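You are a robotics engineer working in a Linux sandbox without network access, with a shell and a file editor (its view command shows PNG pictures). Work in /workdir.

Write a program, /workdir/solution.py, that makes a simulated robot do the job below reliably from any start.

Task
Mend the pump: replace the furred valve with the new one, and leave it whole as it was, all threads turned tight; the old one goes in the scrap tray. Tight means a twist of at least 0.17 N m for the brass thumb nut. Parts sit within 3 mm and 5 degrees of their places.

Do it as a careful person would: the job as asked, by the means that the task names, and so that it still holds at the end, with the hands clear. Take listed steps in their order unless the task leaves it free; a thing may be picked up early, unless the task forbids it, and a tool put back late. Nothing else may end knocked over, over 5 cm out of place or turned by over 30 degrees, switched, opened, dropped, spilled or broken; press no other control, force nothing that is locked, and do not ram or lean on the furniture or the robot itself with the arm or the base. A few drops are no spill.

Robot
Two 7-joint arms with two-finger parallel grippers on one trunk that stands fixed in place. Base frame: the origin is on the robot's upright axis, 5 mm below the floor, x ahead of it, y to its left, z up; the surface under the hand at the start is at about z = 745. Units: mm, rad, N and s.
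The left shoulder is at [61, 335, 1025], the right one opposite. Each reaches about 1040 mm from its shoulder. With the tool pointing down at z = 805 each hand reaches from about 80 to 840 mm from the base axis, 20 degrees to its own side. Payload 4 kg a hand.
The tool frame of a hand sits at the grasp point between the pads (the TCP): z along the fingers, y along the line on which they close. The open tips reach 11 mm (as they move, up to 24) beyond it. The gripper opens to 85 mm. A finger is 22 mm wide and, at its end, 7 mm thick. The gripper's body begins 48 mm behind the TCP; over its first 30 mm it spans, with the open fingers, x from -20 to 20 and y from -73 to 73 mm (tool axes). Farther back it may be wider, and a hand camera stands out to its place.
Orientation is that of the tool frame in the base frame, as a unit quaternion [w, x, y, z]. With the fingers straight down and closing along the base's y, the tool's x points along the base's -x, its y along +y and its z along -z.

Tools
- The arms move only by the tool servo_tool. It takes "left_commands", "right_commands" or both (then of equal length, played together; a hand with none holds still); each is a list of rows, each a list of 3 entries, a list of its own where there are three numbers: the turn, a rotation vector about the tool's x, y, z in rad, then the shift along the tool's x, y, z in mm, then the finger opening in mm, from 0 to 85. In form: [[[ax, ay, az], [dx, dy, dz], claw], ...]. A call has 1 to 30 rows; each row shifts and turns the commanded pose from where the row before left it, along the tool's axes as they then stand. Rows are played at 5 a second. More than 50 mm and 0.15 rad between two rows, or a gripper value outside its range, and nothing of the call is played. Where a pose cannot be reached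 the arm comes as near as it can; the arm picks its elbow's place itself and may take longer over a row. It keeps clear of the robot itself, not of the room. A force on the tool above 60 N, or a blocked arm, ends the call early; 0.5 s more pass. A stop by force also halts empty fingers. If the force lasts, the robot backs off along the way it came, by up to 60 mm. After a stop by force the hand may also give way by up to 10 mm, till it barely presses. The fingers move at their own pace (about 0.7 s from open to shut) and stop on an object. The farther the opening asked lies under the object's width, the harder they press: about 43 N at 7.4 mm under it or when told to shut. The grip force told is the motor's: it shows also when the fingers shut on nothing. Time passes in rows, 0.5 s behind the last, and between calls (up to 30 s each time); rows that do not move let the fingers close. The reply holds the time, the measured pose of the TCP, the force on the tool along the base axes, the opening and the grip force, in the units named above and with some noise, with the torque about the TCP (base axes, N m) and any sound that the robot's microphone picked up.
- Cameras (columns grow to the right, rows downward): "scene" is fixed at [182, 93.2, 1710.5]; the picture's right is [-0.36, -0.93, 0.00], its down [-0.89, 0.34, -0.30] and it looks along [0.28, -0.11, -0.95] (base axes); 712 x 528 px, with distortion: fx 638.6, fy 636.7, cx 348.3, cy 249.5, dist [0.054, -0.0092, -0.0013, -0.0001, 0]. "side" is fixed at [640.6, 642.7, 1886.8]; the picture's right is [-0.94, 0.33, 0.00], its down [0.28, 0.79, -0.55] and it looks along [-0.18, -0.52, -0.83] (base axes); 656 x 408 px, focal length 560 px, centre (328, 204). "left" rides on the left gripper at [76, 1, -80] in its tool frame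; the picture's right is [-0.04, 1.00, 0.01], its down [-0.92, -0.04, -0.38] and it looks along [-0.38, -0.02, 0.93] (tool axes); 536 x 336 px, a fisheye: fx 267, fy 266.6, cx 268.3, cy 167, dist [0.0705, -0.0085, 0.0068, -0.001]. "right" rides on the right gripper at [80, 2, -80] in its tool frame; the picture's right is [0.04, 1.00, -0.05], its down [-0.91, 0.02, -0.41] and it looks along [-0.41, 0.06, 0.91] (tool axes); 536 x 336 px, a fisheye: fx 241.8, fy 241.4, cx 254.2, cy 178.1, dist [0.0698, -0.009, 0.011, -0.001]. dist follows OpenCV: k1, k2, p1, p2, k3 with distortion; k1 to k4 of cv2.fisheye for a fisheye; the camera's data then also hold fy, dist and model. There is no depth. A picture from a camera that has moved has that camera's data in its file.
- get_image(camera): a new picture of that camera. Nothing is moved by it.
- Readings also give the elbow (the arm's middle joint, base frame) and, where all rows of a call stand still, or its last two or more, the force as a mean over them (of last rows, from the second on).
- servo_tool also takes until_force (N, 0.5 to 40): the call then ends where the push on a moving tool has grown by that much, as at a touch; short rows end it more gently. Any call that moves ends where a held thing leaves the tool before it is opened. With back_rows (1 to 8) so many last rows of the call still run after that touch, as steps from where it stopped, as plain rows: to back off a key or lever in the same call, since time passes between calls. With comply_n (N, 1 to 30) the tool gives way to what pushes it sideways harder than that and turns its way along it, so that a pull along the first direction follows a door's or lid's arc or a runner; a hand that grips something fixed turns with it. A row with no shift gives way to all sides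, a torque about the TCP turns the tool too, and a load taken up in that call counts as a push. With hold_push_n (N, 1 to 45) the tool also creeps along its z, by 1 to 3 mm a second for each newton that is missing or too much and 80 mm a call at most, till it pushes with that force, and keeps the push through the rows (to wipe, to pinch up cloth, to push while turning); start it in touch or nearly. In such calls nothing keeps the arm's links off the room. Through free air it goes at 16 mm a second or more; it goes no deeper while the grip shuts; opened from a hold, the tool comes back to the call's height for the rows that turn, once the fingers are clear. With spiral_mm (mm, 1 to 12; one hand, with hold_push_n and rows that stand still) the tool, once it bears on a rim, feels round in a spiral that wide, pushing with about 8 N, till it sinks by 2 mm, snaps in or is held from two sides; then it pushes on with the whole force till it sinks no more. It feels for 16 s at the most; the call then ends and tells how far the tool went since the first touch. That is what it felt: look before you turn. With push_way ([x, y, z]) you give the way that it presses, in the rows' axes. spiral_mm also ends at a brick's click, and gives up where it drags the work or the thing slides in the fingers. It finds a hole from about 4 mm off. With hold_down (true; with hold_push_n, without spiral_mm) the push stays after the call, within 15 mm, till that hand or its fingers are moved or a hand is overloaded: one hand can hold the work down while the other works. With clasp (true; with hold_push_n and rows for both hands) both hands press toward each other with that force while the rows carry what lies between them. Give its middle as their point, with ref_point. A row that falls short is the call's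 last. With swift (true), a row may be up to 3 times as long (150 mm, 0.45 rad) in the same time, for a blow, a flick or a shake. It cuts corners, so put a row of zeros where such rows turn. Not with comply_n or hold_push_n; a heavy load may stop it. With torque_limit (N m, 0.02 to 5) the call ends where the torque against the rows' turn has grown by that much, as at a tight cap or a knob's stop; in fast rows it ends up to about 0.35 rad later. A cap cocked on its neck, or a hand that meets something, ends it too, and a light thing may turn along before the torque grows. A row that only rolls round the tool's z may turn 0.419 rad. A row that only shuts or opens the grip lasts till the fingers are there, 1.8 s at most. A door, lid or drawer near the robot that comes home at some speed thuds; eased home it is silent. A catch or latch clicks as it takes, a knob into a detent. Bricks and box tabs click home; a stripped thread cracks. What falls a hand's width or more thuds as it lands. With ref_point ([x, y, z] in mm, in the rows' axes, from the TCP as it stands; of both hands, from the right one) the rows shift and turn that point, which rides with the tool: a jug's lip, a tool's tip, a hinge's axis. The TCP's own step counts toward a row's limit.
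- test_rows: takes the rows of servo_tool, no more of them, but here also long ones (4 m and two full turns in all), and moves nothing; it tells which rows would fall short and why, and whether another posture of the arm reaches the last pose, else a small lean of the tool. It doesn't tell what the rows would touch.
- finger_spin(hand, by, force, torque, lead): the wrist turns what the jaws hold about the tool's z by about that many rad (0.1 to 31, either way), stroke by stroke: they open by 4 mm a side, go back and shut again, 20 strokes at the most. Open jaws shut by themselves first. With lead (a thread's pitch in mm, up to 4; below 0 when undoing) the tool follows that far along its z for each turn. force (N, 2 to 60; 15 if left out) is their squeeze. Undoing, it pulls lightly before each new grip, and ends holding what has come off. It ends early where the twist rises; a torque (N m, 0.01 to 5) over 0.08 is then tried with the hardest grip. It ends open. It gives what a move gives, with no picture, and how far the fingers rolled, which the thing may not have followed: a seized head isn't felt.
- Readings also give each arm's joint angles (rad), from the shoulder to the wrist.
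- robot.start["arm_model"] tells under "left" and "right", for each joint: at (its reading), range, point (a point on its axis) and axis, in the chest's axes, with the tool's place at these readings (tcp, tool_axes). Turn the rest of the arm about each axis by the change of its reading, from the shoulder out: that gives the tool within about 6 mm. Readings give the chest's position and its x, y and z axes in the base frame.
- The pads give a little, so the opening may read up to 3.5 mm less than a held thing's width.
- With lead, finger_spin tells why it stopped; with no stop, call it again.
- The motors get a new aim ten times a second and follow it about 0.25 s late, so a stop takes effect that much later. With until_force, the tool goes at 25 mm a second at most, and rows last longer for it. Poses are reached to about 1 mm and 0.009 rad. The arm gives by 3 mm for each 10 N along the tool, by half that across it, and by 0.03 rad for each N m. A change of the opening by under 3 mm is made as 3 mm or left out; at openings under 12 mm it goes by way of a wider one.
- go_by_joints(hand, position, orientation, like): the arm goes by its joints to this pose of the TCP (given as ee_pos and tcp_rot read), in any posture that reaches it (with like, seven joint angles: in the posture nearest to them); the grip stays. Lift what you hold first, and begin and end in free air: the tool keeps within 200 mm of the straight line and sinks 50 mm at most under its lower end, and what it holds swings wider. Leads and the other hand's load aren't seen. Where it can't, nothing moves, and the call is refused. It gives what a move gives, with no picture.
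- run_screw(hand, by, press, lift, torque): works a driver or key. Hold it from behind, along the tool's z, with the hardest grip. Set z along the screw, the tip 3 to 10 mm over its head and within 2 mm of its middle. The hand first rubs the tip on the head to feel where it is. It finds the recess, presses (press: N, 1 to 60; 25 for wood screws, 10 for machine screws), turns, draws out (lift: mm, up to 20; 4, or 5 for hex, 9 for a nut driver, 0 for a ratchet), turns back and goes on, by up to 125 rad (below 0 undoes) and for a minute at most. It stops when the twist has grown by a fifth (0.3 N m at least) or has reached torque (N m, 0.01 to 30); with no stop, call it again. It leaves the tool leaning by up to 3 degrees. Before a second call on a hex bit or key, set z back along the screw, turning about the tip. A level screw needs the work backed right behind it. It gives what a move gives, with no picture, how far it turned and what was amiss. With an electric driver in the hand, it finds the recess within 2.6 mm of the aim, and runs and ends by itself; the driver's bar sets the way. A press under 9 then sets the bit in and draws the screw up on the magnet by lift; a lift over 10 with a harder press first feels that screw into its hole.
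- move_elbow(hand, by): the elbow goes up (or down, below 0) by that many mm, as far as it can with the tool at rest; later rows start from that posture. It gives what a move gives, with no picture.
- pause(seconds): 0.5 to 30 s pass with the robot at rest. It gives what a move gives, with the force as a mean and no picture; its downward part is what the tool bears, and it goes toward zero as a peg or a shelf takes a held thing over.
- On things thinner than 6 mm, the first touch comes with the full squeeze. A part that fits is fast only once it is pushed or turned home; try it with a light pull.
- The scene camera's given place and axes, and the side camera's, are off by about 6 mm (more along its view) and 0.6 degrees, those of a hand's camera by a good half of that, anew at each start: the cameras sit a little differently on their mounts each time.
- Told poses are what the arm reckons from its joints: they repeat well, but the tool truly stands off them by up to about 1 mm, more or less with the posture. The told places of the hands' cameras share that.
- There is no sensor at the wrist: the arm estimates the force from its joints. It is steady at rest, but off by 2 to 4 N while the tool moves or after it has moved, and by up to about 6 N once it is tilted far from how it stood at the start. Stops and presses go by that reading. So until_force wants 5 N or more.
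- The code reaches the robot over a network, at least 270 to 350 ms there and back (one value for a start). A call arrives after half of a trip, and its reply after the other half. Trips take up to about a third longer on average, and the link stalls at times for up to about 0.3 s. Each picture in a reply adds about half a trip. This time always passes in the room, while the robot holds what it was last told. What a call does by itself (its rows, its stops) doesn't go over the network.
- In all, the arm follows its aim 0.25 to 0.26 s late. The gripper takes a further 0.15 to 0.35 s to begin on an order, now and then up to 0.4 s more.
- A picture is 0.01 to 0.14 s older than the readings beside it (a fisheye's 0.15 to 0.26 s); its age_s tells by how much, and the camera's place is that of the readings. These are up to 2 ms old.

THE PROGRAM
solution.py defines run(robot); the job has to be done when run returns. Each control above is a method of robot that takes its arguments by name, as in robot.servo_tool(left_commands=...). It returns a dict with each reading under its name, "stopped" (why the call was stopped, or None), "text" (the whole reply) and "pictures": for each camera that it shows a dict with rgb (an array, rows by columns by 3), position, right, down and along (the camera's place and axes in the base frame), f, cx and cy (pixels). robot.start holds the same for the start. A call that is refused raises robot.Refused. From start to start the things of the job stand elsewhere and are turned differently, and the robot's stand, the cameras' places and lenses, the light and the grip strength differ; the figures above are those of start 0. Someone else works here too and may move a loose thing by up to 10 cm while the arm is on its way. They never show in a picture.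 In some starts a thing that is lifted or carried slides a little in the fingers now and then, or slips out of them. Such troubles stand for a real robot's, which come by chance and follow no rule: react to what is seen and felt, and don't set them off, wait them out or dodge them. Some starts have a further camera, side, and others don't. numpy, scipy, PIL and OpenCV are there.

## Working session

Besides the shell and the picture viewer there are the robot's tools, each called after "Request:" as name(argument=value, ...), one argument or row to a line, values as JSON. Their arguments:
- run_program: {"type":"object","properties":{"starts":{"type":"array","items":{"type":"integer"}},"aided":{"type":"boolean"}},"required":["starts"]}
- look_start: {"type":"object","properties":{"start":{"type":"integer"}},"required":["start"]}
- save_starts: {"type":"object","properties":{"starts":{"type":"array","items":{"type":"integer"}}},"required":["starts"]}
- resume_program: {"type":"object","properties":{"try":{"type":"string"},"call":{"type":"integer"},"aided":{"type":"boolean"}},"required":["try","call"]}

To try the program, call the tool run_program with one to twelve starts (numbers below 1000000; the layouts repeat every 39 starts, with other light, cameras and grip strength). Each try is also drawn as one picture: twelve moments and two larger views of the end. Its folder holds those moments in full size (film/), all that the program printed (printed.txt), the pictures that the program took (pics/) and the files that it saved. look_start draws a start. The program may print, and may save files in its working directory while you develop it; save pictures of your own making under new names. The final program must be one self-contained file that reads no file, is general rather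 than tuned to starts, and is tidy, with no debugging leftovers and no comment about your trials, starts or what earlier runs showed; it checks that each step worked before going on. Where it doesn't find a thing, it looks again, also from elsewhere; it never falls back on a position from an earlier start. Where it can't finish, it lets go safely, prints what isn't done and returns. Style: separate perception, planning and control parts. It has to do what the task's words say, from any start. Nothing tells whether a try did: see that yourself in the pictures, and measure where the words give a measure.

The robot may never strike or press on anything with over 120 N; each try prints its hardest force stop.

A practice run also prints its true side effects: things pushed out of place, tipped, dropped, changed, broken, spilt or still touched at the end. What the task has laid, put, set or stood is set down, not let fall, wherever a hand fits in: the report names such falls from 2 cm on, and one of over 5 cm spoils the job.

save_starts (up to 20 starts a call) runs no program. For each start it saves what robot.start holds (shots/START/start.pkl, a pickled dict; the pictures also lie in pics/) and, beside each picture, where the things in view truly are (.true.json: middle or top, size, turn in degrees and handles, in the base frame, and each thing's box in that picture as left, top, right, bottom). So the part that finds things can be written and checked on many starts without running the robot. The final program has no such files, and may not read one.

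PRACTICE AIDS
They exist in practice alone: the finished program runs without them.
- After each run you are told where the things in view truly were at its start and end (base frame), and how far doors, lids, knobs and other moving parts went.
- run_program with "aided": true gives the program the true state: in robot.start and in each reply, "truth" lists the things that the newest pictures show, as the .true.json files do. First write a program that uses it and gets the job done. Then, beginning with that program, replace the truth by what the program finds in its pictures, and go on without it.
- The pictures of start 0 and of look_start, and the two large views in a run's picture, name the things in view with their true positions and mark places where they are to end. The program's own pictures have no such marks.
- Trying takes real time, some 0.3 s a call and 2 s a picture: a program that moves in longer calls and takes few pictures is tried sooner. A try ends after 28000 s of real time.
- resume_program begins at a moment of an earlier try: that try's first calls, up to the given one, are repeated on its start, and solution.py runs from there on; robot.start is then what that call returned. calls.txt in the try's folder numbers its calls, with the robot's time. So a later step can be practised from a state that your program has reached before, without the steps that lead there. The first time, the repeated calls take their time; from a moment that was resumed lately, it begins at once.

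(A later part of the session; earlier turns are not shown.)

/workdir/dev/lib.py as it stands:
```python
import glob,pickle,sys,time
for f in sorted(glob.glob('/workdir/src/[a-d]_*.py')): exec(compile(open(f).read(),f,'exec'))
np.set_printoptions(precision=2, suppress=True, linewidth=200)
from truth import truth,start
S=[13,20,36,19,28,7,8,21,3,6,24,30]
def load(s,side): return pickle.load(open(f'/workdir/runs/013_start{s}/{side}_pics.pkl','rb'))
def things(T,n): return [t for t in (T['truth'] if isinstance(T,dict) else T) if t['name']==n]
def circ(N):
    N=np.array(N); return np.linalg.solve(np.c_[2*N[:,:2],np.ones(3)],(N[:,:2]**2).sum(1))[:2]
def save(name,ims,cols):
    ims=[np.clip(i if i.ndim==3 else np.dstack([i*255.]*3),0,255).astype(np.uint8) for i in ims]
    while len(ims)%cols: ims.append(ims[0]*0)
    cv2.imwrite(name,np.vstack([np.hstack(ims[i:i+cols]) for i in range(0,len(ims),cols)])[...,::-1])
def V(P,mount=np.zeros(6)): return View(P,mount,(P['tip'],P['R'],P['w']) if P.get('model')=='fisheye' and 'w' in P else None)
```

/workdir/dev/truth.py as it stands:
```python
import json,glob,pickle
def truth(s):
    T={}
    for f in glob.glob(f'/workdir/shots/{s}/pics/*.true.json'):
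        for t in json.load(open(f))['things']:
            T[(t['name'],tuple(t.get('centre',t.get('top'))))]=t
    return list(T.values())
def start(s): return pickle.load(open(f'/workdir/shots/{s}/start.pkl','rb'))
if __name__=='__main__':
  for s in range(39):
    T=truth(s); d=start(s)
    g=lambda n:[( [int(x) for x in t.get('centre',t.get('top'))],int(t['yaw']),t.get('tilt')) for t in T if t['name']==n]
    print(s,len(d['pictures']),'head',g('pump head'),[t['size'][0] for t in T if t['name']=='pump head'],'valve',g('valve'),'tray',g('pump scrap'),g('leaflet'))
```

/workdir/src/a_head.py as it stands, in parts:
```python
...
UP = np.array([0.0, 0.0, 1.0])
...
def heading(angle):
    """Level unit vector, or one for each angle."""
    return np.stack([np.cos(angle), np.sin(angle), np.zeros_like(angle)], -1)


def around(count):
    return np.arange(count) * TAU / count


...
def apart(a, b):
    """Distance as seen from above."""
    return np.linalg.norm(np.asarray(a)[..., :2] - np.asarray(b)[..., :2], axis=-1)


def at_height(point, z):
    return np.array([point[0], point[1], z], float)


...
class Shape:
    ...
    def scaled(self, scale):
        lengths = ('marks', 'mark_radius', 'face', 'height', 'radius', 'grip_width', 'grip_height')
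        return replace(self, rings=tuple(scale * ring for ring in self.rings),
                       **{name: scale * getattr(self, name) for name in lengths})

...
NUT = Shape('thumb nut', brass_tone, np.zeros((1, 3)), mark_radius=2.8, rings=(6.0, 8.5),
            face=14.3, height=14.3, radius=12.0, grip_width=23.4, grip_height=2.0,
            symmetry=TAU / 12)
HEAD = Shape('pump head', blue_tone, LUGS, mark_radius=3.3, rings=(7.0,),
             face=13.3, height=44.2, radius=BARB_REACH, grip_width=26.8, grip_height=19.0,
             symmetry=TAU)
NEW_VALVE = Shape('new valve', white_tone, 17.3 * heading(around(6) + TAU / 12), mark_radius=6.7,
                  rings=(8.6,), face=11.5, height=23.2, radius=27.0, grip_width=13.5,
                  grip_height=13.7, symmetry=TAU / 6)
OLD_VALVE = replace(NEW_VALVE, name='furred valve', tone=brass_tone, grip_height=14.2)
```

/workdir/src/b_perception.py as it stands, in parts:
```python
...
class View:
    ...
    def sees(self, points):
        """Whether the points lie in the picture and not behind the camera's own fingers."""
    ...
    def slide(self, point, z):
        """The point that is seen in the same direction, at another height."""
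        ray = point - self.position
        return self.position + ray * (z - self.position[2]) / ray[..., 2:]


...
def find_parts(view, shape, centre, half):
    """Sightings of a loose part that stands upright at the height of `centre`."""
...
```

View /workdir/dev/m0.png

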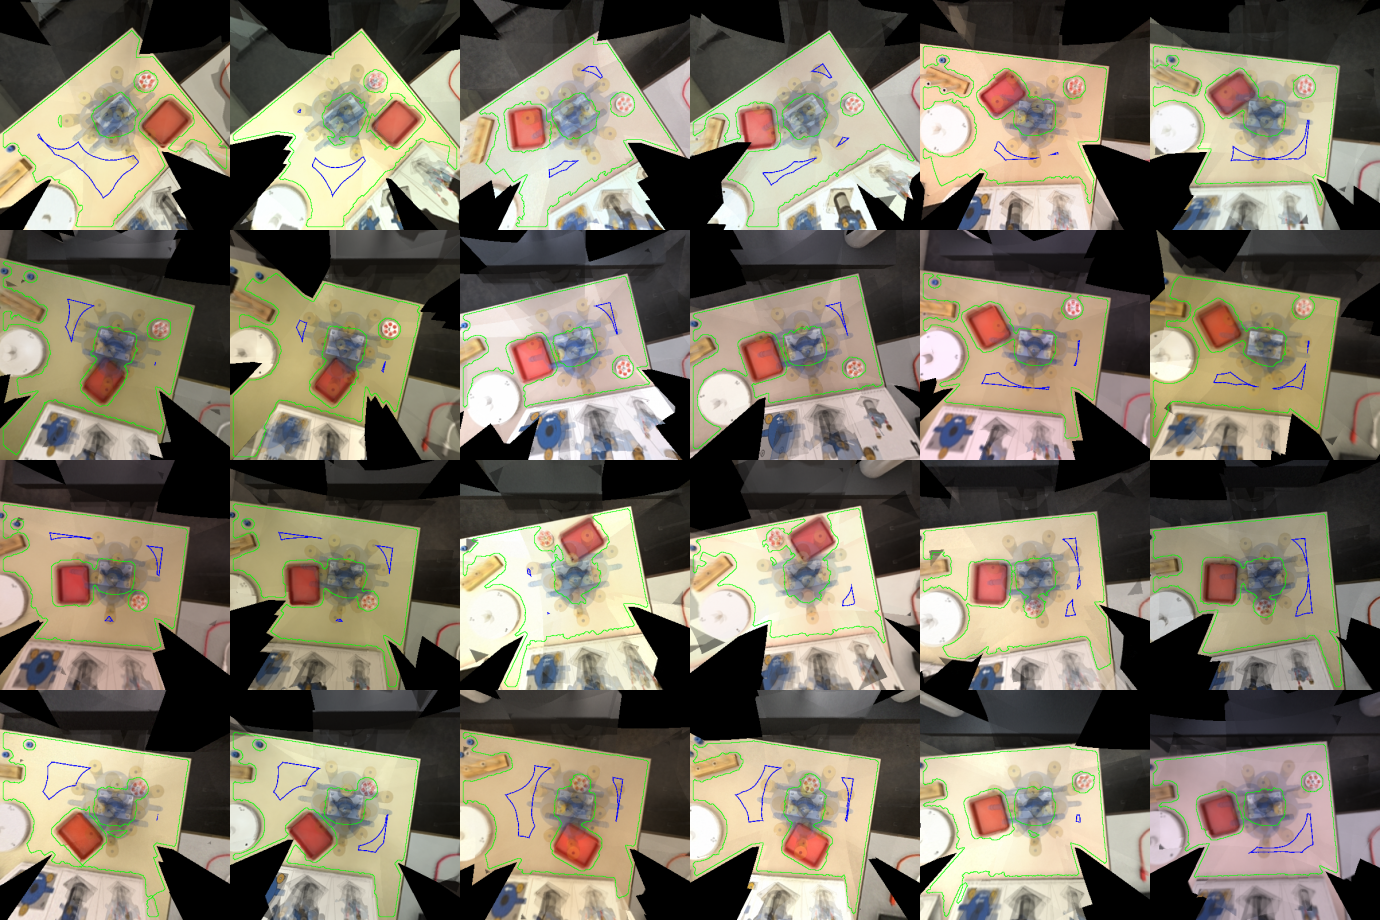

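Request:
run_program(
  starts=[0,19,36],
  aided=true,
)

```text
start 0: the program ran to its end; ended at 1220 s after 484 calls; force stops 0; side effects: none; picture: runs/014_start0/film.png
truly, at the start (base frame, mm): valve middle [534.0, 131.0, 757.0], turned 55.0 degrees; pump head middle [454.0, 16.0, 859.0], turned -93.0 degrees; brass thumb nut middle [493.0, 14.0, 858.0], turned -93.0 degrees; brass thumb nut middle [417.0, 56.0, 858.0], turned -93.0 degrees; brass thumb nut middle [413.0, -20.0, 858.0], turned -93.0 degrees; pump scrap top [435.0, -149.0, 749.0], turned -77.0 degrees; spacer tube middle [341.0, -281.0, 793.0], turned -83.0 degrees; scrap tray middle [435.0, -149.0, 757.0], turned -77.0 degrees; spacer tube middle [347.0, -330.0, 793.0], turned -83.0 degrees; spacer tube middle [353.0, -379.0, 793.0], turned -83.0 degrees; spacer holder middle [347.0, -330.0, 758.0], turned -83.0 degrees; sealing washer middle [284.0, -320.0, 749.0], turned -80.0 degrees; vent dome middle [561.0, -373.0, 764.0], turned -111.0 degrees
truly, at the end (base frame, mm): valve middle [445.0, 16.0, 843.0], turned 27.0 degrees; pump head middle [454.0, 16.0, 859.0], turned -92.0 degrees; brass thumb nut middle [493.0, 14.0, 858.0], turned 61.0 degrees; brass thumb nut middle [417.0, 56.0, 858.0], turned 149.0 degrees; brass thumb nut middle [413.0, -20.0, 858.0], turned 115.0 degrees; furred valve middle [436.0, -149.0, 760.0], turned -75.0 degrees; pump scrap top [435.0, -149.0, 749.0], turned -77.0 degrees; spacer tube middle [353.0, -379.0, 793.0], turned -83.0 degrees; thumb nut middle [254.0, -518.0, 753.0], turned -44.0 degrees; sealing washer middle [350.0, -454.0, 749.0], turned -68.0 degrees; sealing washer middle [271.0, -434.0, 749.0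], turned -59.0 degrees; spacer tube middle [347.0, -330.0, 793.0], turned -83.0 degrees; spacer tube middle [341.0, -281.0, 793.0], turned -83.0 degrees; vent base middle [484.0, -573.0, 794.0], turned -95.0 degrees; spacer holder middle [347.0, -330.0, 758.0], turned -83.0 degrees; sealing washer middle [284.0, -320.0, 749.0], turned -80.0 degrees
The pump is mended.
real 1048 s, clock 1220, calls 484

start 19: the program ran to its end; ended at 1050 s after 423 calls; force stops 0; side effects: none; picture: runs/014_start19/film.png
truly, at the start (base frame, mm): valve middle [404.0, -8.0, 749.0], turned -1.0 degrees; pump head middle [468.0, -162.0, 852.0], turned -104.0 degrees; brass thumb nut middle [507.0, -172.0, 851.0], turned -58.0 degrees; brass thumb nut middle [439.0, -116.0, 851.0], turned -138.0 degrees; brass thumb nut middle [421.0, -190.0, 851.0], turned -95.0 degrees; pump scrap top [573.0, -195.0, 741.0], turned -128.0 degrees; spacer tube middle [347.0, -434.0, 787.0], turned -118.0 degrees; spacer tube middle [323.0, -479.0, 787.0], turned -118.0 degrees; vent dome middle [484.0, -476.0, 758.0], turned -67.0 degrees; spacer tube middle [299.0, -524.0, 787.0], turned -118.0 degrees; spacer holder middle [323.0, -479.0, 751.0], turned -118.0 degrees; sealing washer middle [222.0, -451.0, 741.0], turned -91.0 degrees; scrap tray middle [573.0, -195.0, 749.0], turned -128.0 degrees
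truly, at the end (base frame, mm): valve middle [459.0, -160.0, 835.0], turned 18.0 degrees; pump head middle [468.0, -162.0, 852.0], turned -104.0 degrees; brass thumb nut middle [507.0, -172.0, 850.0], turned 89.0 degrees; brass thumb nut middle [439.0, -116.0, 850.0], turned 7.0 degrees; brass thumb nut middle [421.0, -190.0, 852.0], turned 127.0 degrees; furred valve middle [575.0, -194.0, 753.0], turned -135.0 degrees; pump scrap top [573.0, -195.0, 741.0], turned -128.0 degrees; spacer tube middle [299.0, -524.0, 787.0], turned -118.0 degrees; spacer tube middle [323.0, -479.0, 787.0], turned -118.0 degrees; spacer tube middle [347.0, -434.0, 787.0], turned -118.0 degrees; spacer holder middle [323.0, -479.0, 751.0], turned -118.0 degrees; sealing washer middle [203.0, -541.0, 741.0], turned -99.0 degrees; sealing washer middle [222.0, -451.0, 741.0], turned -91.0 degrees; sealing washer middle [246.0, -643.0, 741.0], turned -60.0 degrees; vent dome middle [484.0, -476.0, 758.0], turned -67.0 degrees; thumb nut middle [174.0, -644.0, 745.0], turned -124.0 degrees
Gave up: row 1 steps farther than a row can; nothing moved.
Not done: screw on thumb nut 3; check that the furred valve is still in the tray.
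real 902 s, clock 1050, calls 423

start 36: the program ran to its end; ended at 501 s after 210 calls; force stops 0; side effects: pump nut0 on the floor; picture: runs/014_start36/film.png
truly, at the start (base frame, mm): valve middle [560.0, 128.0, 751.0], turned -127.0 degrees; pump head middle [665.0, -8.0, 854.0], turned -97.0 degrees; brass thumb nut middle [704.0, -13.0, 854.0], turned -159.0 degrees; brass thumb nut middle [630.0, 35.0, 854.0], turned -51.0 degrees; brass thumb nut middle [621.0, -41.0, 853.0], turned -97.0 degrees; pump scrap top [584.0, -113.0, 743.0], turned -144.0 degrees; spacer tube middle [553.0, -263.0, 787.0], turned -112.0 degrees; spacer tube middle [535.0, -309.0, 787.0], turned -112.0 degrees; spacer tube middle [516.0, -354.0, 787.0], turned -112.0 degrees; spacer holder middle [535.0, -309.0, 752.0], turned -112.0 degrees; sealing washer middle [465.0, -326.0, 744.0], turned -96.0 degrees; sealing washer middle [454.0, -430.0, 744.0], turned -123.0 degrees; scrap tray middle [584.0, -113.0, 751.0], turned -144.0 degrees; vent dome middle [701.0, -311.0, 760.0], turned -110.0 degrees; sealing washer middle [509.0, -506.0, 744.0], turned -136.0 degrees; thumb nut middle [465.0, -571.0, 747.0], turned -136.0 degrees
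truly, at the end (base frame, mm): valve middle [560.0, 128.0, 751.0], turned -127.0 degrees; pump head middle [665.0, -8.0, 854.0], turned -97.0 degrees; brass thumb nut middle [727.0, 159.0, 12.0], turned 10.0 degrees; brass thumb nut middle [630.0, 35.0, 854.0], turned -51.0 degrees; brass thumb nut middle [621.0, -41.0, 853.0], turned -97.0 degrees; pump scrap top [584.0, -113.0, 743.0], turned -144.0 degrees; thumb nut middle [465.0, -571.0, 747.0], turned -136.0 degrees; sealing washer middle [454.0, -430.0, 744.0], turned -123.0 degrees; sealing washer middle [509.0, -506.0, 744.0], turned -136.0 degrees; spacer tube middle [516.0, -354.0, 787.0], turned -112.0 degrees; sealing washer middle [465.0, -326.0, 744.0], turned -96.0 degrees; spacer tube middle [535.0, -309.0, 787.0], turned -112.0 degrees
Setback: stopped in row 2 (right hand): the held thing left the tool; the commanded pose is now the measured one.
Gave up: row 1 steps farther than a row can; nothing moved.
Not done: take off thumb nut 1; take off thumb nut 2; take off thumb nut 3; take off the pump head; put the furred valve in the scrap tray; fit the new valve; fit the pump head; screw on thumb nut 1; screw on thumb nut 2; screw on thumb nut 3; check that the furred valve is still in the tray.
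real 395 s, clock 500, calls 210
```

```bash
cd /workdir/runs; head -75 014_start36/log.txt | cut -c1-190; grep -n -B12 "REFUSED" 014_start36/log.txt | cut -c1-300
```

```text
   0    0.0  > measure_pump
   1    5.9      . l 11 [ 300.3  519.6 1060.3] y61 l0.2 F [-1.1 -0.7 -0.6] T -0.04 w 85.0 g 0.0
   2    8.4      . r 8 [631.4  -8.2 995.4] y-0 l0.2 F [-0.3 -0.2  1.5] T 0.07 w 85.0 g 0.1
   3    9.9      . r 3 [631.2  -7.3 995.9] y0 l0.0 F [ 0.4  0.1 -0.1] T -0.01 w 85.0 g 0.0
   4    9.9     PIC 0 measure_pump [('pump he', [665.0, -8.0, 854.0], -97.0, 0), ('brass t', [630.0, 35.0, 854.0], -51.0, 0), ('brass t', [621.0, -41.0, 853.0], -97.0, 0)]
   4    9.9   > survey [[695.1 -5.2 864.6] [620.7 39.5 864.6] [614.1 -36.3 864.6]] {}
   5   11.4       . r 1 [623.8  -0.5 975.1] y-1 l0.1 F [ 0.6 -0.5  1. ] T -0.01 w 85.0 g 0.0
   6   11.4      PIC 1 survey 
   7   14.6       . r 7 [664.3  14.6 905. ] y-50 l0.1 F [ 1.2 -1.5 -0.2] T -0.08 w 85.0 g 0.1
   8   14.6      PIC 2 survey 
   9   17.9       . r 8 [656.3  23.7 972.5] y-99 l3.3 F [ 0.1 -0.3  0.1] T 0.07 w 85.0 g 0.1
  10   17.9      PIC 3 survey 
  11   21.0       . r 7 [663.9  23.6 903.4] y-150 l0.1 F [-1.8 -0.5  0.3] T -0.01 w 85.0 g 0.2
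  12   21.0      PIC 4 survey 
  13   24.2       . r 8 [680.  -17.9 975.5] y158 l3.3 F [-0.7 -1.6  0.9] T 0.05 w 85.0 g 0.1
  14   24.2      PIC 5 survey 
  15   27.2       . r 7 [647.    8.5 903.9] y109 l0.0 F [-0.6 -0.3 -0.1] T 0.0 w 85.0 g 0.0
  16   27.2      PIC 6 survey 
  17   30.2       . r 8 [620.2 -11.9 914.1] y61 l0.2 F [-0.2 -0.3 -0.4] T -0.07 w 85.0 g 0.1
  18   30.2      PIC 7 survey 
  18   30.2   < survey [[Ray Ray Ray Ray] [[703.6 -12.3 863.9] [630.4 34.7 863.4] [621.6 -40.9 862.2]]]
  18   30.2   > touch_top [630.4 34.7 863.4] 12
  19   32.9       . r 3 [630.8  35.5 930.5] y61 l0.1 F [-0.8 -1.2  0.3] T 0.02 w 0.0 g 34.6
  20   34.5       . r 4 [630.4  34.3 878.2] y61 l0.2 F [ 1.   0.1 -0.4] T -0.07 w 0.0 g 35.0
  20   34.5    > feel 863.43 12
  21   38.2        . r 22 [630.3  35.1 860.7] y61 l0.1 F [-0.4  0.7  2.5] T 0.03 w 0.0 g 34.5 stopped in row 14 (right hand): the force on the tool changed by as much as was asked; the comma
  21   38.2    < feel -2.73
  21   38.2   < touch_top 860.70
  21   38.2   > touch_top [655.6 -6.6 876.1] 4
  22   39.9       . r 4 [654.7  -6.2 893.7] y61 l0.3 F [-0.3 -1.5 -0.1] T -0.02 w 0.0 g 34.2
  23   41.0       . r 1 [655.7  -7.3 882.9] y61 l0.3 F [-1.3  0.4  0.2] T -0.08 w 0.0 g 34.4
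  23   41.0    > feel 876.13 4
  24   43.5        . r 11 [656.1  -6.8 876.5] y61 l0.2 F [0.  0.  2.5] T 0.06 w 0.0 g 35.0 stopped in row 8 (right hand): the force on the tool changed by as much as was asked; the commanded
  24   43.5    < feel 0.37
  24   43.5   < touch_top 876.50
  25   50.8      . r 30 [554.8  31.8 893.8] y-87 l0.1 F [-0.5  0.5 -0.3] T 0.04 w 0.0 g 34.2
  26   53.5      . r 9 [524.4  43.8 893.4] y-21 l0.2 F [1.1 1.2 0. ] T 0.02 w 0.0 g 34.7
  26   53.5   > touch_top [523.6 43.4 739.8] 6
  27   54.5       . r 1 [524.3  44.  893.4] y-21 l0.2 F [ 1.   1.3 -0.1] T 0.01 w 0.0 g 35.0
  28   57.5       . r 10 [523.5  43.9 749.3] y-21 l0.1 F [-0.3 -0.3  0.2] T 0.02 w 0.0 g 34.4
  28   57.5    > feel 739.76 6
  29   60.5        . r 14 [523.8  43.4 739.6] y-21 l0.1 F [-0.3 -0.4  1.1] T 0.08 w 0.0 g 34.8 stopped in row 11 (right hand): the force on the tool changed by as much as was asked; the comm
  29   60.5    < feel -0.16
  29   60.5   < touch_top 739.60
  29   60.5   > take_stock [View View View View]
  29   60.5  > find_supplies
  29   60.5  > remove_nut 0
  29   60.5   > use right
  29   60.5   > unscrew 0 846.86
  29   60.5    > take_hold_of_nut 0 846.86 -2.62
  30   69.4        . r 30 [637.7   8.3 894.2] y161 l0.2 F [-1.8 -1.2  0.8] T -0.01 w 33.9 g 0.1
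  31   73.2        . r 14 [703.9 -13.  894. ] y56 l2.5 F [-1.3 -0.8  0.1] T -0.05 w 33.9 g 0.0
  32   74.6        . r 2 [703.8 -12.4 865.4] y56 l1.6 F [ 0.8 -1.2 -0.2] T 0.0 w 33.9 g 0.0
  32   74.6     > lower 848.87
  33   76.5         . r 4 [703.8 -12.3 848.7] y56 l0.5 F [-0.7  1.2 -0.1] T 0.1 w 33.9 g 0.0
  33   76.5     < lower False
  34   78.0        . r 1 [703.9 -12.4 848.6] y56 l0.5 F [-0.5  1.3  0.2] T 0.11 w 24.1 g 43.4
  35   84.1       . r 14 [703.9 -12.6 849.2] y-4 l0.6 F [-0.9 -3.8 -0.5] T 0.01 w 24.1 g 42.8
  35   84.1    > nut_is_caught
  36   85.4        . r 2 [704.  -12.6 849.2] y-4 l0.5 F [-3.6 -3.  -7.1] T -0.01 w 24.1 g 42.8
  37   86.4        . r 1 [704.  -12.6 849.2] y-4 l0.5 F [-2.6 -2.1 -3.9] T -0.02 w 24.1 g 42.8
  37   86.4    < nut_is_caught True
  37   86.4    > grip_anew -5.24
  38   92.9        . r 15 [703.8 -12.2 849.7] y56 l0.8 F [ 0.4 -0.3 -0.6] T 0.08 w 33.9 g 0.0
  39   94.4        . r 1 [703.9 -12.3 849.6] y56 l0.8 F [1.5 0.  0.8] T 0.02 w 24.1 g 42.5
  40  100.6       . r 14 [703.8 -12.7 850.5] y-4 l0.7 F [ 0.1 -2.3 -1.3] T 0.04 w 24.1 g 42.2
  40  100.6    > nut_is_caught
  41  101.8        . r 2 [703.7 -12.7 850.5] y-4 l0.5 F [-1.  -2.9 -6.9] T 0.07 w 24.1 g 42.8
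  42  102.9        . r 1 [703.8 -12.7 850.5] y-4 l0.6 F [-0.3 -1.1 -2.6] T 0.08 w 24.1 g 42.9
  42  102.9    < nut_is_caught True
  42  102.9    > grip_anew -5.24
  43  109.6        . r 15 [704.1 -12.3 851.2] y56 l0.8 F [-1.1  0.1  2. ] T 0.01 w 33.9 g 0.0
  44  111.2        . r 1 [704.1 -12.2 851.1] y56 l0.8 F [-0.4  0.3  2. ] T 0.03 w 24.1 g 42.3
  45  117.4       . r 14 [704.5 -12.5 851.7] y-3 l0.7 F [ 2.8 -1.4  0.5] T -0.11 w 24.1 g 42.9
  45  117.4    > nut_is_caught
281- 199  479.3        . r 30 [555.3 166.6 954.1] y93 l3.4 F [-0.6  0.1 -1.2] T -0.08 w 0.0 g 34.7
282- 200  479.3       PIC 62 search [('valve', [560.0, 128.0, 751.0], -127.0, 0)]
283- 200  479.3     > measure thumb nut Pose([578.3 114.8 739.6] yaw 0.0 tilt 0.0 s0.26)
284- 201  486.6         . r 29 [615.5 139.4 895.4] y-58 l4.3 F [-0.7 -0.6  0.2] T -0.07 w 0.0 g 34.2
285- 202  488.1         . r 3 [615.4 139.4 895.2] y-58 l4.3 F [-0.1 -1.3 -0.3] T -0.05 w 0.0 g 34.7
286- 203  488.1        PIC 63 measure [('valve', [560.0, 128.0, 751.0], -127.0, 0)]
287- 203  488.1     > measure thumb nut Pose([580.3 138.8 739.6] yaw 0.0 tilt 0.0 s0.30)
288- 204  489.8         . r 1 [620.1 158.8 894.4] y-62 l6.7 F [ 0.3  0.1 -0.3] T -0.01 w 0.0 g 35.0
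289- 205  489.8        PIC 64 measure []
290- 205  489.8     > measure thumb nut Pose([562.3 151.8 739.6] yaw 0.0 tilt 0.0 s0.31)
291- 206  491.3         . r 1 [601.2 174.4 894.6] y-60 l6.8 F [ 0.2 -3.4 -0.3] T -0.06 w 0.0 g 34.3
292- 207  491.3        PIC 65 measure []
293: 208  491.3     REFUSED servo_tool row 1 steps farther than a row can; nothing moved {'right_commands': [[[0.09065895197704764, -0.015467695863714296, -0.12662147531645893], [-10.899591899207543, -27.74299856660817, -12.124363913418506], 0.0], [[0.02190273649571292, -0.0004899691167680605, -0.12
```

```bash
cd /workdir/runs; grep -B16 -A8 "held thing left" 014_start36/log.txt | cut -c1-230 | head -40;  grep -B5 "REFUSED" 014_start19/log.txt | cut -c1-300
```

```text
  58  155.3    < nut_is_caught True
  58  155.3    > grip_anew -5.24
  59  162.0        . r 15 [704.1 -11.8 854. ] y56 l0.8 F [-0.1  0.5  0.8] T -0.16 w 33.6 g 0.1
  60  163.4        . r 1 [704.2 -11.8 853.9] y56 l0.8 F [ 0.4  0.1 -0.7] T -0.12 w 23.4 g 43.0
  61  169.5       . r 14 [704.4 -12.3 854.5] y-4 l0.8 F [ 1.7 -2.3 -0.3] T -0.1 w 23.4 g 43.2
  61  169.5    > nut_is_caught
  62  170.8        . r 2 [703.  -12.3 858.6] y-4 l0.9 F [ 0.1 -0.2  0.4] T -0.08 w 23.4 g 42.8
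  62  170.8    < nut_is_caught False
  63  172.3       . r 3 [704.2 -12.  871.3] y-4 l1.5 F [-0.7  0.4 -0.7] T -0.16 w 23.4 g 42.2
  64  173.7       . r 3 [704.1 -11.7 870.5] y-4 l1.5 F [-1.6  0.3 -0.8] T -0.09 w 23.4 g 43.0
  64  173.7   > park
  65  180.7       . r 30 [576.7  71.3 896.1] y142 l0.3 F [ 1.  -0.9 -0.8] T -0.1 w 23.4 g 42.8
  66  183.3       . r 9 [537.3  96.8 895.7] y75 l0.2 F [ 0.  -0.1 -1.7] T -0.16 w 23.4 g 42.6
  67  184.8       . r 3 [537.3  96.8 895.9] y75 l0.2 F [-0.1 -0.2 -1.6] T -0.15 w 23.4 g 42.9
  68  184.8      PIC 8 park [('brass t', [537.0, 96.0, 900.0], -89.0, 1)]
  68  184.8    > set_down [521.6 43.4 739.6] -4.97
  69  186.9        . r 2 [521.1  43.2 894.7] y75 l0.2 F [ 0.5  1.2 -0.4] T -0.07 w 0.0 g 34.0 heard: thud stopped in row 2 (right hand): the held thing left the tool; the commanded pose is now the measured one
  69  186.9    ! set_down Trouble('stopped in row 2 (right hand): the held thing left the tool; the commanded pose is now the measured one')
  69  186.9   ! park Trouble('stopped in row 2 (right hand): the held thing left the tool; the commanded pose is now the measured one')
  69  186.9  ! remove_nut Trouble('stopped in row 2 (right hand): the held thing left the tool; the commanded pose is now the measured one')
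  69  186.9  > free_hand
  70  188.2      . r 2 [521.1  43.3 894.7] y75 l0.2 F [ 0.5  1.1 -0.4] T -0.06 w 0.0 g 34.6 heard: thud
  71  189.5      . r 2 [521.1  43.3 894.6] y75 l0.2 F [ 0.5  1.1 -0.4] T -0.06 w 0.0 g 34.3
  72  190.5      . r 1 [521.1  43.3 894.6] y75 l0.2 F [ 0.5  1.1 -0.5] T -0.04 w 0.0 g 34.4
  72  190.5  > remove_nut 0
  72  190.5   > pick_up thumb nut
  72  190.5    > use right
  72  190.5    > locate thumb nut
 414 1030.7       . r 18 [ 421.1 -190.4  847.6] y51 l0.1 F [-1.6  1.2 -0.3] T -0.16 w 23.5 g 39.8
 414 1030.7    > grip_anew 5.24
 415 1037.0        . r 15 [ 421.1 -191.1  848.7] y-9 l0.1 F [-2.3 -0.3 -1.8] T -0.15 w 33.6 g 0.1
 416 1038.4        . r 3 [ 421.1 -191.1  848.7] y-9 l0.1 F [-2.3 -0.3 -1.7] T -0.16 w 33.6 g 0.0
 417 1040.0        . r 1 [ 421.2 -190.2  848. ] y-9 l0.3 F [-2.6  1.6 -1. ] T -0.15 w 23.5 g 39.6
 418 1040.0    REFUSED servo_tool row 1 steps farther than a row can; nothing moved {'right_commands': [[[0.00195737371704295, -0.0004444799072263108, 0.2924286912923248], [0.13743041506523934, 0.22362710701409425, 2.5133870923445665], 0.0], [[0.0, 0.0, 0.2908882086657217], [0.0, 0.0, 0.046296296296
```

```bash
cd /workdir/runs; awk '/> start_thread 2/{p=1} p' 014_start19/log.txt | grep -v -E "grip_anew|nut_is_caught$" | cut -c1-135 | head -42; echo; awk '/> fit_nut 0/{p=1} /> fit_nut 1/{p=0} p' 014_start0/log.txt | grep -v -E "grip_anew|l 1 |l 15 " | cut -c1-150 | tail -32
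```

```text
 388  932.8   > start_thread 2
 389  938.0       . r 22 [ 421.1 -190.9  892. ] y-9 l0.3 F [-2.2  1.3 -0.3] T -0.1 w 23.2 g 39.7
 390  939.4       . r 3 [ 420.9 -190.2  861.7] y-9 l0.3 F [-1.2  0.1  0.1] T -0.18 w 23.2 g 40.0
 390  939.4    > pose_in_hand
 391  939.4       PIC 43 pose_in_hand [('brass t', [421.0, -190.0, 867.0], 126.0, 0)]
 391  939.4       fit thumb nut 1 rays d [0.  0.  0.6] dyaw 0.0 [Pose([ 420.9 -190.2  860.3] yaw -8.9 tilt 0.0 s0.00) 0.01]
 391  939.4    < pose_in_hand Pose([ 420.9 -190.2  860.3] yaw -8.9 tilt 0.0 s0.00)
 391  939.4    > feel 851.65 3
 392  942.7        . r 12 [ 421.4 -190.4  851.4] y-9 l0.1 F [-1.2  1.1 -0.1] T -0.17 w 23.2 g 40.2 stopped in row 10 (right hand): the 
 392  942.7    < feel -0.25
 393  948.1       . r 20 [ 421.3 -190.1  850.5] y51 l0.3 F [-1.9  2.   1. ] T -0.2 w 23.2 g 40.1
 394  949.4        . r 2 [ 421.3 -190.   850.5] y51 l0.3 F [ 0.6  2.9 -8.9] T -0.2 w 23.2 g 40.1
 395  950.4        . r 1 [ 421.3 -190.   850.5] y51 l0.3 F [-1.6  2.4  0.7] T -0.2 w 23.2 g 40.1
 395  950.4    < nut_is_caught True
 395  950.4   > run_down
 396  956.5        . r 15 [ 420.6 -190.4  849.2] y-9 l0.3 F [-2.4  0.5 -1.6] T -0.24 w 33.6 g 0.0
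 397  957.9        . r 3 [ 420.6 -190.5  849.2] y-9 l0.3 F [-2.4  0.6 -1.6] T -0.23 w 33.6 g 0.1
 398  959.5        . r 1 [ 420.7 -190.1  849.3] y-8 l0.3 F [-1.5  1.5 -1. ] T -0.29 w 23.2 g 40.3
 399  969.6       . r 18 [ 420.8 -190.6  848.3] y51 l0.3 F [ 0.4  1.9 -6.9] T -0.22 w 23.2 g 39.9
 400  976.3        . r 15 [ 421.1 -190.9  850.8] y-9 l0.2 F [-1.8  0.1 -1.3] T -0.2 w 33.6 g 0.0
 401  977.7        . r 3 [ 421.  -191.   850.3] y-9 l0.2 F [-2.   0.1 -1.4] T -0.16 w 33.6 g 0.1
 402  979.1        . r 1 [ 421.  -190.2  850.7] y-9 l0.1 F [-1.4  2.1 -1.3] T -0.17 w 23.5 g 39.5
 403  985.6       . r 18 [ 421.4 -190.2  849.8] y51 l0.3 F [-1.   1.6 -0.4] T -0.18 w 23.5 g 39.5
 404  991.1        . r 15 [ 421.3 -191.5  850.5] y-9 l0.2 F [-2.5  0.5 -0.1] T -0.17 w 33.6 g 0.0
 405  992.6        . r 3 [ 420.9 -191.3  850.3] y-9 l0.2 F [-2.2  0.5  0.1] T -0.11 w 33.6 g 0.1
 406  994.0        . r 1 [ 421.4 -190.2  850.4] y-9 l0.2 F [-1.8  3.  -0.1] T -0.13 w 23.5 g 39.4
 407  999.0       . r 18 [ 421.1 -190.2  849.5] y51 l0.1 F [-2.3  0.   2.6] T -0.11 w 23.5 g 39.9
 408 1005.0        . r 15 [ 421.  -190.3  848.2] y-9 l0.1 F [-1.2  0.9 -1.3] T -0.19 w 33.6 g 0.0
 409 1006.6        . r 1 [ 421.  -190.1  848.3] y-9 l0.1 F [-0.8  1.3 -1.2] T -0.19 w 23.5 g 39.6
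 410 1014.8       . r 18 [ 421.  -190.4  847.6] y51 l0.3 F [-1.7  1.1  0.2] T -0.09 w 23.5 g 40.0
 411 1021.1        . r 15 [ 421.1 -190.7  848.3] y-9 l0.1 F [-3.2  0.3 -0.7] T -0.09 w 33.6 g 0.1
 412 1022.5        . r 3 [ 421.  -190.7  848.2] y-9 l0.0 F [-3.2  0.3 -0.7] T -0.08 w 33.6 g 0.0
 413 1023.9        . r 1 [ 421.1 -190.2  848.2] y-9 l0.1 F [-2.5  2.1 -1. ] T -0.12 w 23.5 g 40.1
 414 1030.7       . r 18 [ 421.1 -190.4  847.6] y51 l0.1 F [-1.6  1.2 -0.3] T -0.16 w 23.5 g 39.8
 415 1037.0        . r 15 [ 421.1 -191.1  848.7] y-9 l0.1 F [-2.3 -0.3 -1.8] T -0.15 w 33.6 g 0.1
 416 1038.4        . r 3 [ 421.1 -191.1  848.7] y-9 l0.1 F [-2.3 -0.3 -1.7] T -0.16 w 33.6 g 0.0
 417 1040.0        . r 1 [ 421.2 -190.2  848. ] y-9 l0.3 F [-2.6  1.6 -1. ] T -0.15 w 23.5 g 39.6
 418 1040.0    REFUSED servo_tool row 1 steps farther than a row can; nothing moved {'right_commands': [[[0.00195737371704295, -0.00044
 418 1040.0   ! run_down Refused('row 1 steps farther than a row can; nothing moved')
 418 1040.0  ! fit_nut Refused('row 1 steps farther than a row can; nothing moved')
 418 1040.0  > withdraw
 418 1040.0   > free_hand

 315  730.5    < feel -0.40
 316  736.0       . l 20 [493.2  13.7 857.6] y-6 l0.0 F [0.1 1.  1.2] T 0.08 w 23.6 g 42.5
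 316  736.0    > nut_is_caught
 317  737.2        . l 2 [493.2  13.7 857.6] y-6 l0.1 F [ 1.3 -0.4 -8.4] T 0.07 w 23.6 g 42.6
 318  738.5    < nut_is_caught True
 318  738.5   > run_down
 320  745.8        . l 3 [492.7  14.1 856.9] y-66 l0.1 F [-0.6 -0.7 -1.7] T 0.0 w 33.6 g 0.2
 322  754.1       . l 18 [492.8  13.9 856.3] y-6 l0.2 F [-0.6 -1.4 -1.4] T 0.18 w 23.6 g 43.0
 325  767.6       . l 18 [493.   13.8 856. ] y-7 l0.1 F [-0.8 -1.5 -0.9] T 0.06 w 23.6 g 43.1
 327  774.7        . l 3 [492.9  14.7 857.1] y-66 l0.1 F [ 0.5  0.1 -0.8] T 0.09 w 33.6 g 0.1
 329  781.3       . l 18 [492.3  13.9 856.3] y-6 l0.1 F [-2.5  0.2  0.9] T 0.09 w 23.2 g 42.5
 331  788.9        . l 3 [493.   13.6 855.6] y-66 l0.1 F [-0.6 -0.3 -1.8] T -0.01 w 33.6 g 0.1
 333  795.5       . l 18 [493.2  13.7 855.2] y-6 l0.0 F [-1.7 -1.3 -1.3] T 0.14 w 23.2 g 42.5
 335  802.6        . l 3 [493.2  14.4 855. ] y-66 l0.4 F [-0.2 -1.1 -1.7] T 0.08 w 33.6 g 0.1
 337  810.0       . l 18 [492.7  13.9 854.4] y-6 l0.4 F [ 0.1 -0.5 -1.2] T -0.14 w 23.2 g 42.7
 339  818.1        . l 3 [493.4  14.4 854.5] y-66 l0.2 F [ 0.8  0.2 -1.8] T -0.03 w 33.6 g 0.1
 341  827.4       . l 18 [492.9  13.8 853.8] y-6 l0.3 F [-0.7 -0.6 -2.1] T 0.1 w 23.2 g 42.4
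 343  834.5        . l 3 [493.1  13.6 853.3] y-66 l0.4 F [-0.2 -0.1 -1.2] T 0.03 w 33.6 g 0.0
 345  843.3       . l 18 [493.4  13.9 852.5] y-6 l0.2 F [ 0.6 -0.1 -2.1] T 0.04 w 23.2 g 42.8
 347  850.4        . l 3 [492.4  14.1 853.1] y-66 l0.2 F [ 0.1  0.6 -1.9] T 0.0 w 33.6 g 0.0
 349  854.3       . l 18 [493.8  14.3 852.6] y-163 l0.2 F [-1.   0.1 -0.1] T -0.26 w 23.2 g 42.3 stopped in row 7 (left hand): the torque grew by the 
 350  855.8       . l 2 [492.4  13.9 852.4] y-162 l0.3 F [-0.2 -0.1 -0.9] T 0.01 w 33.6 g 0.1
 351  857.0        . l 2 [492.8  14.2 852.3] y-166 l0.1 F [ 0.  -0.8 -0.2] T 0.04 w 33.6 g 0.0
 353  859.8       . l 25 [493.1  13.8 852.5] y-166 l0.1 F [ 0.1 -1.2 -0.9] T -0.09 w 23.6 g 42.6 stopped in row 2 (left hand): the torque grew by the 
 354  861.3       . l 3 [493.7  13.7 852.7] y-170 l0.1 F [-0.1 -1.7 -1. ] T 0.36 w 23.6 g 42.6
 355  862.7   > touch_top [493. 14.2 867.4] 6
 356  865.1       . l 3 [492.8  14.3 898.7] y-171 l0.1 F [-0.7  0.5 -1.1] T 0.02 w 0.0 g 34.8
 357  866.4       . l 2 [492.8  14.1 876.4] y-171 l0.1 F [ 0.4  0.3 -0.2] T 0.01 w 0.0 g 34.6
 357  866.4    > feel 867.40 6
 358  869.7        . l 14 [492.5  14.  864.5] y-171 l0.1 F [-0.1  0.1 -0.5] T 0.13 w 0.0 g 33.0 stopped in row 12 (left hand): the force on the tool c
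 358  869.7    < feel -2.90
 358  869.7   < touch_top 864.50
```

```bash
cd /workdir/runs; grep -h -E " fit |< feel" 014_start19/log.txt | cut -c13-150 | sed 's/  */ /g' | head -40
```

```text
 < feel 3.82
 < feel -1.17
 < feel -0.00
 < feel 0.50
 < feel 0.60
 < feel 1.30
 < feel 0.16
 < feel 0.57
 fit furred valve 7 rays d [ 2.3 -0.3 4.9] dyaw 0.3 [Pose([ 575.6 -193.3 742.2] yaw 15.2 tilt 2.4 s0.00) 0.25]
 fit new valve 12 rays d [-0.9 0.3 0.6] dyaw -0.8 [Pose([403.6 -8. 737.9] yaw 28.9 tilt 2.2 s0.00) 0.37]
 fit new valve 5 rays d [ 0.5 -0.5 -0.1] dyaw -0.2 [Pose([404.1 -8.4 737.2] yaw 28.7 tilt 1.1 s0.00) 0.17]
 fit new valve 2 rays d [-0. -0.2 1. ] dyaw -1.2 [Pose([ 459.6 -160.3 838.8] yaw -134.8 tilt 3.1 s0.00) 0.15]
 < feel -0.32
 fit new valve 10 rays d [-0.5 -0.1 1.1] dyaw 1.4 [Pose([ 458.8 -160.6 824.6] yaw -12.2 tilt 1.5 s0.00) 0.26]
 fit pump head 6 rays d [1. 0.2 0.8] dyaw 0.0 [Pose([ 374.6 -305.4 738.2] yaw 300.1 tilt 0.2 s0.00) 0.14]
 fit pump head 3 rays d [-0.1 1.2 0.1] dyaw 0.1 [Pose([ 374.5 -304.2 737.4] yaw 300.2 tilt 1.0 s0.00) 0.34]
 fit pump head 2 rays d [-0.1 0.2 0.7] dyaw -0.1 [Pose([ 459.4 -160.4 859.9] yaw -13.9 tilt 1.0 s0.00) 0.07]
 < feel -0.04
 < feel 0.10
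 fit thumb nut 2 rays d [0.3 1.2 0.3] dyaw 0.0 [Pose([544. -17.8 737.6] yaw 0.0 tilt 0.0 s0.00) 0.16]
 fit thumb nut 1 rays d [-0.1 -0.9 0. ] dyaw 0.0 [Pose([543.9 -18.7 737.3] yaw -180.0 tilt 0.0 s0.00) 0.01]
 fit thumb nut 1 rays d [ 0. 0.1 -0.2] dyaw 0.0 [Pose([ 506.6 -171.7 859.8] yaw -10.0 tilt 0.0 s0.00) 0.03]
 < feel 0.15
 < feel -3.06
 fit thumb nut 2 rays d [ 0.4 -1.4 0.7] dyaw 0.0 [Pose([ 523.6 -314.9 738. ] yaw 0.0 tilt 0.0 s0.00) 0.13]
 fit thumb nut 1 rays d [-0.5 -0.1 0. ] dyaw 0.0 [Pose([ 523.2 -315. 737.3] yaw -210.0 tilt 0.0 s0.00) 0.01]
 fit thumb nut 1 rays d [-0. 0.2 -0.3] dyaw 0.0 [Pose([ 439.5 -116.2 859.6] yaw -0.2 tilt 0.0 s0.00) 0.07]
 < feel -0.25
 < feel -2.76
 fit thumb nut 2 rays d [ 0.3 -0.7 -1.4] dyaw 0.0 [Pose([ 306.7 -200.4 735.9] yaw 0.0 tilt 0.0 s0.00) 0.27]
 fit thumb nut 1 rays d [ 0.2 0.3 -0. ] dyaw 0.0 [Pose([ 306.9 -200.1 737.3] yaw -225.2 tilt 0.0 s0.00) 0.00]
 fit thumb nut 1 rays d [0. 0. 0.6] dyaw 0.0 [Pose([ 420.9 -190.2 860.3] yaw -8.9 tilt 0.0 s0.00) 0.01]
 < feel -0.25
```

```bash
cd /workdir && grep -rhoE "the commanded pose now lies[^']*" runs/00*/printed.txt | sort | uniq -c | sort -rn | head -3
cat >> dev/lib.py <<'EOF'
def views(d):
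    out=[]
    with open(f'/workdir/runs/{d}/views.pkl','rb') as f:
        while 1:
            try: Q=pickle.load(f)
            except EOFError: return out
            Q['rgb']=cv2.imdecode(Q['png'],1); Q['v']=V(Q,Q['mount']); out.append(Q)
EOF
cat > dev/t7.py <<'EOF'
from lib import *
import collections
R=collections.defaultdict(list)
for d in sys.argv[1:]:
  for i,Q in enumerate(views(d)):
    if Q['tag'] not in('search','measure','pick_up') or Q['held']!='None': continue
    v=Q['v']; z=Q['pump']['foot'][2]
    for sh,n in ((NUT,'brass thumb nut'),(HEAD,'pump head'),(NEW_VALVE,'valve'),(OLD_VALVE,'furred valve')):
        T=[t for t in things(Q,n) if abs(t['foot_top_z'][0]-z)<7]
        c=find_parts(v,sh.scaled(Q['pump']['scale']),at_height(v.position,z),220)
        for t in T:
            p=np.array(t['centre'])
            if apart(p,v.position)<150 and v.sees(p+sh.radius*heading(around(8))).all():
                R[n,'true'].append((max([0]+[round(x.score,2) for x in c if apart(x.foot,p)<14]),d[9:],i))
        for x in c:
            if all(apart(x.foot,t['centre'])>14 for t in T) and apart(v.slide(x.foot+sh.face*UP,z+115),Q['pump']['foot'])>70: R[n,'false'].append((round(x.score,2),d[9:],i,int(x.foot[0]),int(x.foot[1])))
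for k,v in sorted(R.items()): print(k,len(v),sorted(v,reverse=k[1]=='false')[:7])
EOF
cd dev; python3 t7.py 014_start0 014_start19 014_start36
```

```text
      8 the commanded pose now lies on the row
('brass thumb nut', 'false') 96 [(0.57, '19', 36, 771, -319), (0.51, '19', 36, 429, -436), (0.49, '19', 34, 779, -365), (0.48, '19', 37, 546, -450), (0.46, '0', 45, 288, -310), (0.45, '36', 45, 928, -239), (0.43, '19', 25, 429, -437)]
('brass thumb nut', 'true') 29 [(0.35, '0', 37), (0.39, '0', 35), (0.44, '19', 24), (0.47, '19', 30), (0.48, '0', 31), (0.48, '0', 40), (0.49, '0', 36)]
('furred valve', 'false') 5 [(0.17, '0', 19, 534, 131), (0.14, '0', 21, 534, 132), (0.11, '19', 19, 404, -7), (0.1, '36', 22, 551, 118), (0.1, '36', 16, 570, 124)]
('furred valve', 'true') 14 [(0.21, '19', 37), (0.24, '0', 14), (0.24, '0', 46), (0.25, '0', 15), (0.25, '0', 16), (0.25, '0', 17), (0.25, '0', 45)]
('pump head', 'false') 3 [(0.22, '19', 23, 356, -324), (0.17, '19', 22, 410, -301), (0.16, '19', 24, 232, -499)]
('pump head', 'true') 6 [(0.4, '19', 25), (0.41, '0', 25), (0.45, '0', 27), (0.45, '19', 24), (0.47, '19', 26), (0.48, '0', 26)]
('valve', 'true') 40 [(0.37, '36', 25), (0.37, '36', 29), (0.37, '36', 58), (0.37, '36', 62), (0.38, '36', 56), (0.39, '36', 22), (0.39, '36', 36)]
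```

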